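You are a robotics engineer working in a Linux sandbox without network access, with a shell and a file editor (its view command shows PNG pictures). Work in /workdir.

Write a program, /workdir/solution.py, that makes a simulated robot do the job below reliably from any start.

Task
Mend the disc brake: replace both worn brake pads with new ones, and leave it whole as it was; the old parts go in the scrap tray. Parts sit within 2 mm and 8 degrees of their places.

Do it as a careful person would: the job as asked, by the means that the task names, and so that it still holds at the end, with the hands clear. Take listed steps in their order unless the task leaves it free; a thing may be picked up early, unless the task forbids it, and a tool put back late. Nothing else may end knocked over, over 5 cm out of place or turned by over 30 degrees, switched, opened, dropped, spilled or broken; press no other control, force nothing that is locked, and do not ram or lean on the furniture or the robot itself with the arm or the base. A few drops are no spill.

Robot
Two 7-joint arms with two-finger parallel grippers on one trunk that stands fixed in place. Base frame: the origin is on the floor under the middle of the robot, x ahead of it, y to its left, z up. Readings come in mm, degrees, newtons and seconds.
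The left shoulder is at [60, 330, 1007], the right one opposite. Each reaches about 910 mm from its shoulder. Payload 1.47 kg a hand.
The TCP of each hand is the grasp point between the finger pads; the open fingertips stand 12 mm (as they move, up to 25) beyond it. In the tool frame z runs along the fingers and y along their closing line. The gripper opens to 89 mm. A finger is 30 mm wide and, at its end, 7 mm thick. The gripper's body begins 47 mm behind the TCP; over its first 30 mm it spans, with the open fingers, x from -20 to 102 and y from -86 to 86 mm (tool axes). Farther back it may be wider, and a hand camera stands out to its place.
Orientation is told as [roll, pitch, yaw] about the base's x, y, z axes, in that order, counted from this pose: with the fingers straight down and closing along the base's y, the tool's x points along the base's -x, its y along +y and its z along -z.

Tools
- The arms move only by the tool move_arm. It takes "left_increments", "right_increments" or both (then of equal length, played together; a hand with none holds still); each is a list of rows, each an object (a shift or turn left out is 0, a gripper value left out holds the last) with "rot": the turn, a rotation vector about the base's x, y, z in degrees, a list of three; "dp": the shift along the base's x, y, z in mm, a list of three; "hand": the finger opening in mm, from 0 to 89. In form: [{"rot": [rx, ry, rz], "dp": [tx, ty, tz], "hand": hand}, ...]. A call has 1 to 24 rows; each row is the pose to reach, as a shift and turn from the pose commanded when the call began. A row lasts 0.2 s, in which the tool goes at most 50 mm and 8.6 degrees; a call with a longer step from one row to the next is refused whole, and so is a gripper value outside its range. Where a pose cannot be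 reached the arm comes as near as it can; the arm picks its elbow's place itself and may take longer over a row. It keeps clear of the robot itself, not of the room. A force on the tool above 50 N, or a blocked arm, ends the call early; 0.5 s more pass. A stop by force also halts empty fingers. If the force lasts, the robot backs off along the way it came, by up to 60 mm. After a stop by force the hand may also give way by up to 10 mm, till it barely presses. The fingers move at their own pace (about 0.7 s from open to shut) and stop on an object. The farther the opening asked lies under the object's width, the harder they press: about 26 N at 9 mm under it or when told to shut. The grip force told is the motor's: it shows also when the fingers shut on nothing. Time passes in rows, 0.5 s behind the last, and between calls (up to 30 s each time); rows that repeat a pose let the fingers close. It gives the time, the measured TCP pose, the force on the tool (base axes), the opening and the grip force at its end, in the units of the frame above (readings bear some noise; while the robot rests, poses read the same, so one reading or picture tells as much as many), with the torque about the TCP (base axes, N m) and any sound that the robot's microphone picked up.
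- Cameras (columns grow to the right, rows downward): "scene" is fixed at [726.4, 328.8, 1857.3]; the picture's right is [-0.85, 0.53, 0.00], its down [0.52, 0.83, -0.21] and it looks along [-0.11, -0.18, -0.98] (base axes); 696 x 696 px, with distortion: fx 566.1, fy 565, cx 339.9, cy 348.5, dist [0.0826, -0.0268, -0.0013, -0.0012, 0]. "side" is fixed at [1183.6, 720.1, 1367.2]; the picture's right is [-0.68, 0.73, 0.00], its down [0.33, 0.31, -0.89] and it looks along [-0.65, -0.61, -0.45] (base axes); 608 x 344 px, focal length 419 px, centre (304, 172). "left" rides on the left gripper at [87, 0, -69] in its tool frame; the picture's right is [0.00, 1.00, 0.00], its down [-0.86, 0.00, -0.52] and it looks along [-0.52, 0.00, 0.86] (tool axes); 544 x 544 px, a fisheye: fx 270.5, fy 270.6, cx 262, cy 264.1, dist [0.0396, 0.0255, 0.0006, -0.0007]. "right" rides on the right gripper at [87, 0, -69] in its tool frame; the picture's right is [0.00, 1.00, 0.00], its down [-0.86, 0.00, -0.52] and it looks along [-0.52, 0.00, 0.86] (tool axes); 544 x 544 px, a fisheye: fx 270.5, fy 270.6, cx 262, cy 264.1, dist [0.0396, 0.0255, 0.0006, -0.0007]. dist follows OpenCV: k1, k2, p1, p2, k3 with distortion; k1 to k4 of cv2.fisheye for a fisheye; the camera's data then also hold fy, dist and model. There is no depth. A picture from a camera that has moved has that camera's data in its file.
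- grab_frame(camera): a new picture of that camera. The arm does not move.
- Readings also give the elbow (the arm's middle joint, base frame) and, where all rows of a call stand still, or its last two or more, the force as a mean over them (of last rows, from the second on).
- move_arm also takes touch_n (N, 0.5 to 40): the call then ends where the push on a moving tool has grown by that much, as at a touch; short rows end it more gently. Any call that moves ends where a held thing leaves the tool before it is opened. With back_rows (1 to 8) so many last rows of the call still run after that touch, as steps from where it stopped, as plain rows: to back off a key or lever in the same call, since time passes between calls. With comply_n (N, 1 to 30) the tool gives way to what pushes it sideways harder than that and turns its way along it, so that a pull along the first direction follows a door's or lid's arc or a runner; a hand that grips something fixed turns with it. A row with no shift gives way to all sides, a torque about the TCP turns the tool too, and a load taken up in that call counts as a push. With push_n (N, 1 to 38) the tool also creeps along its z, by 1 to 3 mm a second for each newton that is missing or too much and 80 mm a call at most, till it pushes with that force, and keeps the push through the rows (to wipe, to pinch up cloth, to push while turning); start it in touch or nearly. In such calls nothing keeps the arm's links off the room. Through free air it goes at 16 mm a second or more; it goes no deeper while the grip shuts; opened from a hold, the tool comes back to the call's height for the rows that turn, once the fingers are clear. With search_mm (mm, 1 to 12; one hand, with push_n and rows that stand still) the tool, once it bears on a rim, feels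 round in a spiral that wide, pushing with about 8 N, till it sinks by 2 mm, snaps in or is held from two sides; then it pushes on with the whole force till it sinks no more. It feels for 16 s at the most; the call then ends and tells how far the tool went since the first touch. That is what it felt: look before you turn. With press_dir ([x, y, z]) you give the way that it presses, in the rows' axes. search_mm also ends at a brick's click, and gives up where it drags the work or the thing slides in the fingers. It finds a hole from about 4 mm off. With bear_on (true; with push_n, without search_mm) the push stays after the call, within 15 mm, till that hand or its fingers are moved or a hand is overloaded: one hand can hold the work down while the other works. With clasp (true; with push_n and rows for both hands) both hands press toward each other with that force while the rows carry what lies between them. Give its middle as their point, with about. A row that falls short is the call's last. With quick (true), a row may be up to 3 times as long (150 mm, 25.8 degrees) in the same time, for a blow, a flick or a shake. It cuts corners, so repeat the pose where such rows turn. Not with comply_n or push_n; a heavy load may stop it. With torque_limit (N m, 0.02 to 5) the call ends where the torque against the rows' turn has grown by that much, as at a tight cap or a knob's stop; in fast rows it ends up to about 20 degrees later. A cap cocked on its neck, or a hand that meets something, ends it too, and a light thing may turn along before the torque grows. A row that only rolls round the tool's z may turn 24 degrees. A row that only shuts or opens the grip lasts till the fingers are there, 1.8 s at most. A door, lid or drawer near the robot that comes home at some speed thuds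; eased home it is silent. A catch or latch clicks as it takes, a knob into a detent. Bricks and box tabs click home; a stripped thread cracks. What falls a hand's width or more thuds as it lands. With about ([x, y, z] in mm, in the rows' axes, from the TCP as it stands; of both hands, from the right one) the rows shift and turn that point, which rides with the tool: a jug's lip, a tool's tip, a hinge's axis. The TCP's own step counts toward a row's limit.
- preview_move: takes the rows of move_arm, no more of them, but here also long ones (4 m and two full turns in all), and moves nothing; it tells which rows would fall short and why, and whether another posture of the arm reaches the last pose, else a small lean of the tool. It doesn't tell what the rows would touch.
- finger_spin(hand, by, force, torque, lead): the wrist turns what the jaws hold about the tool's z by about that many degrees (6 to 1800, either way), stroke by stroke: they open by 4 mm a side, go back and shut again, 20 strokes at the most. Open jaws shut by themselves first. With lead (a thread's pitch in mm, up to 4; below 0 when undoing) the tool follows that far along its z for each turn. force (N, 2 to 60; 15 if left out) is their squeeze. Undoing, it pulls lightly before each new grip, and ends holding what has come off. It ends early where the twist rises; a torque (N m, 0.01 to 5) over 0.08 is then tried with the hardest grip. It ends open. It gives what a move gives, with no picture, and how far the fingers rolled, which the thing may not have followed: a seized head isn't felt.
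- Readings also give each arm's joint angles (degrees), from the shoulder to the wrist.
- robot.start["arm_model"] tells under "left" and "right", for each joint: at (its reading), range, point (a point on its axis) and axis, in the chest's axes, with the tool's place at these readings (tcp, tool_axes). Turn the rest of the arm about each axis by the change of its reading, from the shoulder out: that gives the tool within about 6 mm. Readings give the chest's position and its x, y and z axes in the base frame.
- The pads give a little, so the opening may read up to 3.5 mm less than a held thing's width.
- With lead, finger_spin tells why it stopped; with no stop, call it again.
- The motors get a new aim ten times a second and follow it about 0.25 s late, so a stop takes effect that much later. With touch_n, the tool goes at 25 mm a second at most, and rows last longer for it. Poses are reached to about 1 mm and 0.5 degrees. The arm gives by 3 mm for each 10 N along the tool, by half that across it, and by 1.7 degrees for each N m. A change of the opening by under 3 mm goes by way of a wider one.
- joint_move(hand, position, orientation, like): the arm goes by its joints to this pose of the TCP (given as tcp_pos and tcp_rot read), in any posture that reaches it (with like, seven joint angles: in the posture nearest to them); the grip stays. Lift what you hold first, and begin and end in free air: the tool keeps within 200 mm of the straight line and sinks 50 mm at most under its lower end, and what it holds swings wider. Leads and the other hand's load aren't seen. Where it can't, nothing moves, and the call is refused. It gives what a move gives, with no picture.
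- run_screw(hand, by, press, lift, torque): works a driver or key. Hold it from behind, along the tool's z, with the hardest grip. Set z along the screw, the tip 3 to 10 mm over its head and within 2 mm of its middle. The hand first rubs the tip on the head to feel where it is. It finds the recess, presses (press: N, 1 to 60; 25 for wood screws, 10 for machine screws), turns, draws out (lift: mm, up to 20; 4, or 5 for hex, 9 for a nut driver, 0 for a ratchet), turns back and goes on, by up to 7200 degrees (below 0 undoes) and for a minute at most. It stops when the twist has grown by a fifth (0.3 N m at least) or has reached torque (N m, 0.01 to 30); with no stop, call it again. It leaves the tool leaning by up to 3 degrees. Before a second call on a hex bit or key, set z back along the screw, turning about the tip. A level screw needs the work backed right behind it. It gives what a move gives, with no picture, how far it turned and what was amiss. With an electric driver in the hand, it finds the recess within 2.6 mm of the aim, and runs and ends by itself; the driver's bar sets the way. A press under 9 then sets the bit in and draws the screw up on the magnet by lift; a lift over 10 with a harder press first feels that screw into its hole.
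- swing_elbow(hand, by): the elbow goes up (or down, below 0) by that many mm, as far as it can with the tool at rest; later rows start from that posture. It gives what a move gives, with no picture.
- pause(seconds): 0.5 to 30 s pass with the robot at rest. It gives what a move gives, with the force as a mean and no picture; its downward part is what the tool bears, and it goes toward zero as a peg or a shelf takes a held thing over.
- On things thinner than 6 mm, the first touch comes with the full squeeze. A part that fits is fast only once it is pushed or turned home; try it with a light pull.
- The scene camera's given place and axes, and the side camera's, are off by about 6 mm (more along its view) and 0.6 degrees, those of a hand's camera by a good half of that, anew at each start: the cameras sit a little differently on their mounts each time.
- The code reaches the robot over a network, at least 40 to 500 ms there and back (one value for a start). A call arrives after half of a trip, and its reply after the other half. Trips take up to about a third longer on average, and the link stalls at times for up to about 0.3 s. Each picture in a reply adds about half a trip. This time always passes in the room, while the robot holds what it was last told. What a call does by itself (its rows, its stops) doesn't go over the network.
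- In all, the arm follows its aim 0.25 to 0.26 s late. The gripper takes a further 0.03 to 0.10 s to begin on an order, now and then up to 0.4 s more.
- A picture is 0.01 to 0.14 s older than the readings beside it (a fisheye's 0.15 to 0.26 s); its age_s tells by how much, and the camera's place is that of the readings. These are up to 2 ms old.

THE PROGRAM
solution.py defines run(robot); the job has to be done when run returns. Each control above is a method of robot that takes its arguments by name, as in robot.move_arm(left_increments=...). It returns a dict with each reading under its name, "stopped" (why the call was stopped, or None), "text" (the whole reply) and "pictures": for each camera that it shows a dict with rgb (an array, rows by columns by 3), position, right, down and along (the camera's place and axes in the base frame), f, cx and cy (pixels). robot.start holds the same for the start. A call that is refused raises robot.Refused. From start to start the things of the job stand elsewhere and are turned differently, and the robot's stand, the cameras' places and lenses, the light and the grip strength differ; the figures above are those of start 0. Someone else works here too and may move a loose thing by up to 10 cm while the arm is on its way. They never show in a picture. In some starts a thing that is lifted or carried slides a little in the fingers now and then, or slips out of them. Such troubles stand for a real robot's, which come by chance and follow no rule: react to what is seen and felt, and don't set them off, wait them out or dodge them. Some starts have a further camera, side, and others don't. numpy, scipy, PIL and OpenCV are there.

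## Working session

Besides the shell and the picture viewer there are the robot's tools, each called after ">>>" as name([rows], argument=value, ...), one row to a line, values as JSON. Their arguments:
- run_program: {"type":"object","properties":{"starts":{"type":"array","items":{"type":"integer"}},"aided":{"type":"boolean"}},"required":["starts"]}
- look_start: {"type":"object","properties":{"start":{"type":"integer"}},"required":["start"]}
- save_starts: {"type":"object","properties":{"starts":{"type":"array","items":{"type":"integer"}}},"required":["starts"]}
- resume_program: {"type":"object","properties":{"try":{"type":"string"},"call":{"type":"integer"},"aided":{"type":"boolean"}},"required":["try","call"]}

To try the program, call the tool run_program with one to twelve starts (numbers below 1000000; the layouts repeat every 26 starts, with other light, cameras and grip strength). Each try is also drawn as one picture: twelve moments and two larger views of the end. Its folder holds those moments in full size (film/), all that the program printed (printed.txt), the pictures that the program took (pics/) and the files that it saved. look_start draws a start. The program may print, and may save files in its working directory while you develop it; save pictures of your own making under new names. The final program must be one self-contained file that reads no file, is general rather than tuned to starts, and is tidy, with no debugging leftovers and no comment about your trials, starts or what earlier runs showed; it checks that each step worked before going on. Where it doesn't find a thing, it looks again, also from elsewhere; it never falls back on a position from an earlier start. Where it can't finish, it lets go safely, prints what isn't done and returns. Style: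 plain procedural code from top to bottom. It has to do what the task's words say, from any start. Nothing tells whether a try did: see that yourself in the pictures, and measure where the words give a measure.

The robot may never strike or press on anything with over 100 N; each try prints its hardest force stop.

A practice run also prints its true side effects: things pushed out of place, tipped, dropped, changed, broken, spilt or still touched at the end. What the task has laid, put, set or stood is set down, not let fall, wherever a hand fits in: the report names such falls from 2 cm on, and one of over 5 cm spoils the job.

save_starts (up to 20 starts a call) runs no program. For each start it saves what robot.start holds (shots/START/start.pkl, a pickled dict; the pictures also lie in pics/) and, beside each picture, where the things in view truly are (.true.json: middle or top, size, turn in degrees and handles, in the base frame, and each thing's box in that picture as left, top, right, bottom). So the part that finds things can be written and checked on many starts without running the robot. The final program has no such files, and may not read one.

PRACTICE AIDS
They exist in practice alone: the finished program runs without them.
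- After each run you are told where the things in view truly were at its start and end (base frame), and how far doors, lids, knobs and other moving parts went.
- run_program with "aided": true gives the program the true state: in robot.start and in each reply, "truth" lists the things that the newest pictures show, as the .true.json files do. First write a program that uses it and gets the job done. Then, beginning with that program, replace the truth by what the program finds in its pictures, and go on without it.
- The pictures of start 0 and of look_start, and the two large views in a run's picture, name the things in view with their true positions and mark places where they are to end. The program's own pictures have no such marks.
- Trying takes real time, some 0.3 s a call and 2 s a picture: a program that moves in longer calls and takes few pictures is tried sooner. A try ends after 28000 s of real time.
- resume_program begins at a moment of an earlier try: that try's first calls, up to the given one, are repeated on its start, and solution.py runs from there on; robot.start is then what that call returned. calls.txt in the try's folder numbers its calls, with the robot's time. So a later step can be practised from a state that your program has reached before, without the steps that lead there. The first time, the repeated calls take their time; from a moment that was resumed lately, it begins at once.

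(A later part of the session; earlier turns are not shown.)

View /workdir/runs/036_start188/film.png

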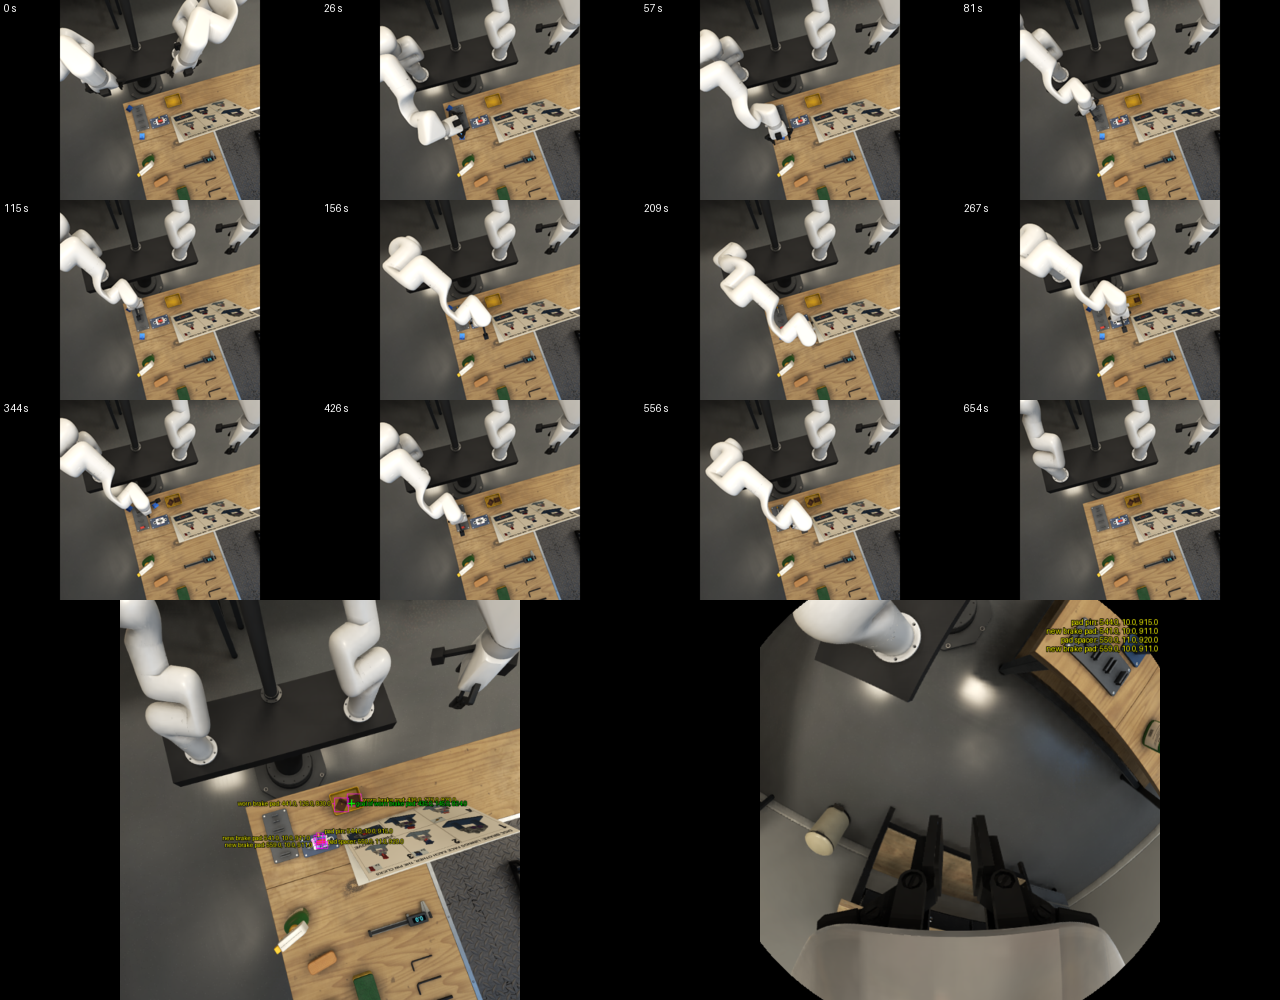

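View /workdir/runs/036_start189/film.png

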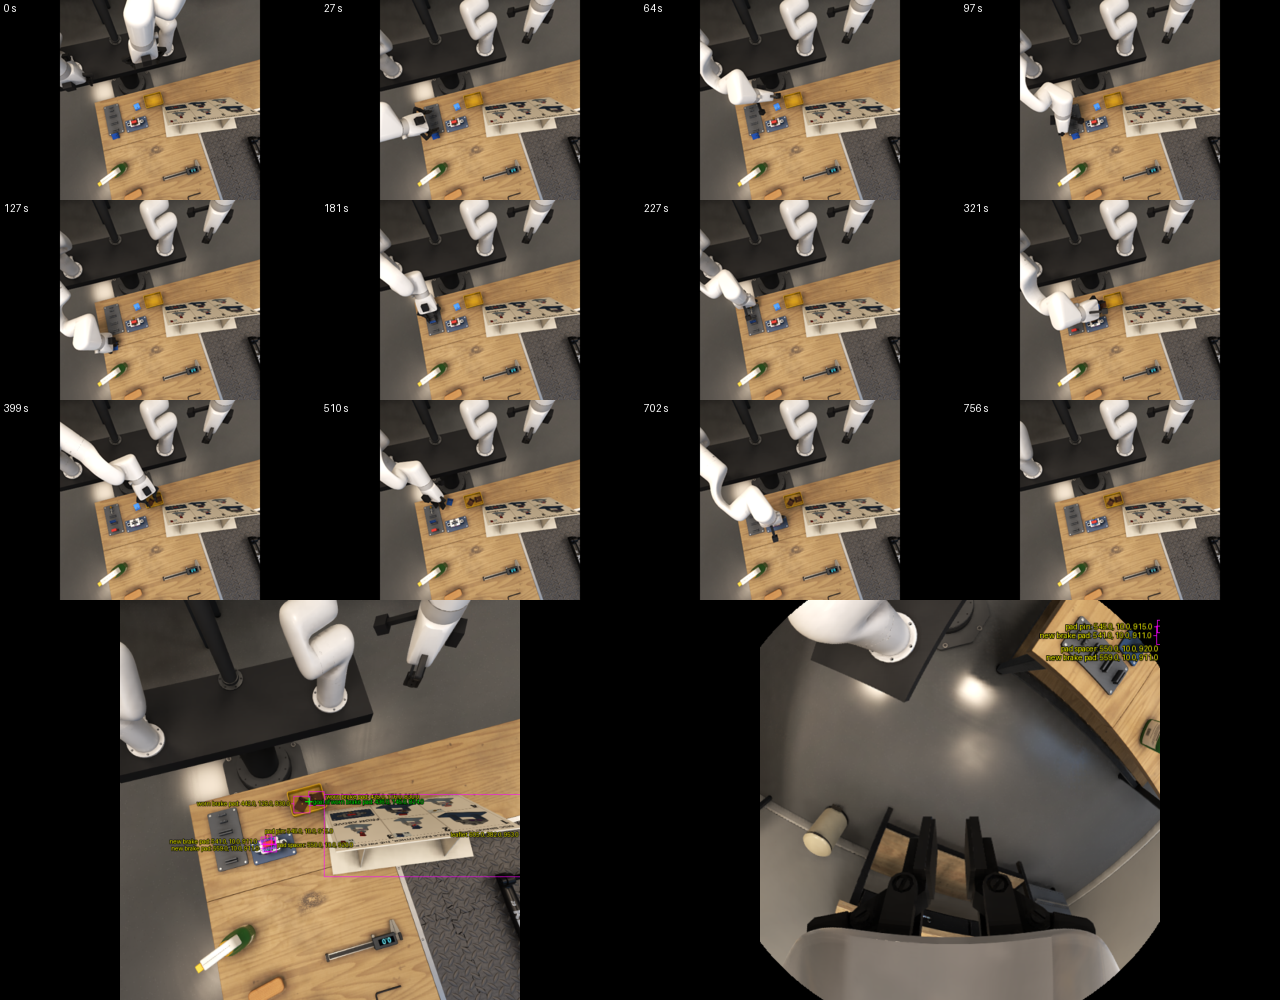

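```bash
cd /workdir && cmp main.py solution.py && echo same; for r in runs/034_* runs/035_* runs/036_*; do echo "== $r"; cat $r/printed.txt; done
```

```text
same
== runs/034_start164
The brake has its new pads, and the worn ones are in the scrap tray.
== runs/034_start165
Setback: the second worn pad has slid in the fingers
The brake has its new pads, and the worn ones are in the scrap tray.
== runs/034_start166
Setback: the second worn pad has slid in the fingers
Setback: the first new pad did not go into its place
Setback: the first new pad did not go into its place
Setback: the first new pad did not go into its place
The brake has its new pads, and the worn ones are in the scrap tray.
== runs/034_start167
The brake has its new pads, and the worn ones are in the scrap tray.
== runs/034_start168
The brake has its new pads, and the worn ones are in the scrap tray.
== runs/034_start169
Setback: the right arm was stopped on its way: stopped (right hand): the held thing left the tool; the commanded pose is now the measured one
The brake has its new pads, and the worn ones are in the scrap tray.
== runs/034_start170
The brake has its new pads, and the worn ones are in the scrap tray.
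== runs/034_start171
Setback: the second new pad has slid in the fingers
The brake has its new pads, and the worn ones are in the scrap tray.
== runs/034_start172
The brake has its new pads, and the worn ones are in the scrap tray.
== runs/034_start173
Setback: the second new pad has slid in the fingers
Setback: the right arm was stopped on its way: stopped (right hand): the held thing left the tool; the commanded pose is now the measured one
The brake has its new pads, and the worn ones are in the scrap tray.
== runs/034_start174
Setback: the second new pad did not come away in the fingers
Setback: the left arm was stopped on its way: stopped (left hand): the held thing left the tool; the commanded pose is now the measured one
Setback: the pin is no longer where it was
The brake has its new pads, and the worn ones are in the scrap tray.
== runs/034_start175
The brake has its new pads, and the worn ones are in the scrap tray.
== runs/035_start176
The brake has its new pads, and the worn ones are in the scrap tray.
== runs/035_start177
Setback: the left arm was stopped on its way: stopped (left hand): the held thing left the tool; the commanded pose is now the measured one
Setback: the second new pad did not come away in the fingers
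The brake has its new pads, and the worn ones are in the scrap tray.
== runs/035_start178
The brake has its new pads, and the worn ones are in the scrap tray.
== runs/035_start179
Setback: the pin is nowhere to be seen
Setback: the pin is nowhere to be seen
The brake has its new pads, and the worn ones are in the scrap tray.
== runs/035_start180
The brake has its new pads, and the worn ones are in the scrap tray.
== runs/035_start181
Setback: the spacer has slipped out
Setback: the spacer is nowhere to be seen
Setback: the spacer is nowhere to be seen
Setback: the spacer is nowhere to be seen
Setback: the spacer is nowhere to be seen
Not done: spacer to the rack, first worn pad to the tray, second worn pad to the tray, first new pad to the brake, second new pad to the brake, spacer to the brake, pin to the brake
== runs/035_start182
The brake has its new pads, and the worn ones are in the scrap tray.
== runs/035_start183
Setback: the first new pad did not go into its place
Setback: the first new pad did not go into its place
Setback: the first new pad did not go into its place
Setback: the first new pad has slipped out
The brake has its new pads, and the worn ones are in the scrap tray.
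== runs/035_start184
The brake has its new pads, and the worn ones are in the scrap tray.
== runs/035_start185
Setback: the left arm was stopped on its way: stopped (left hand): the held thing left the tool; the commanded pose is now the measured one
Setback: the second new pad has slipped out
The brake has its new pads, and the worn ones are in the scrap tray.
== runs/035_start186
Setback: the first worn pad has slid in the fingers
Setback: the first worn pad did not go into its place
Setback: the first worn pad did not go into its place
The brake has its new pads, and the worn ones are in the scrap tray.
== runs/035_start187
The brake has its new pads, and the worn ones are in the scrap tray.
== runs/036_start188
The brake has its new pads, and the worn ones are in the scrap tray.
== runs/036_start189
Setback: the first new pad is no longer where it was
The brake has its new pads, and the worn ones are in the scrap tray.
```

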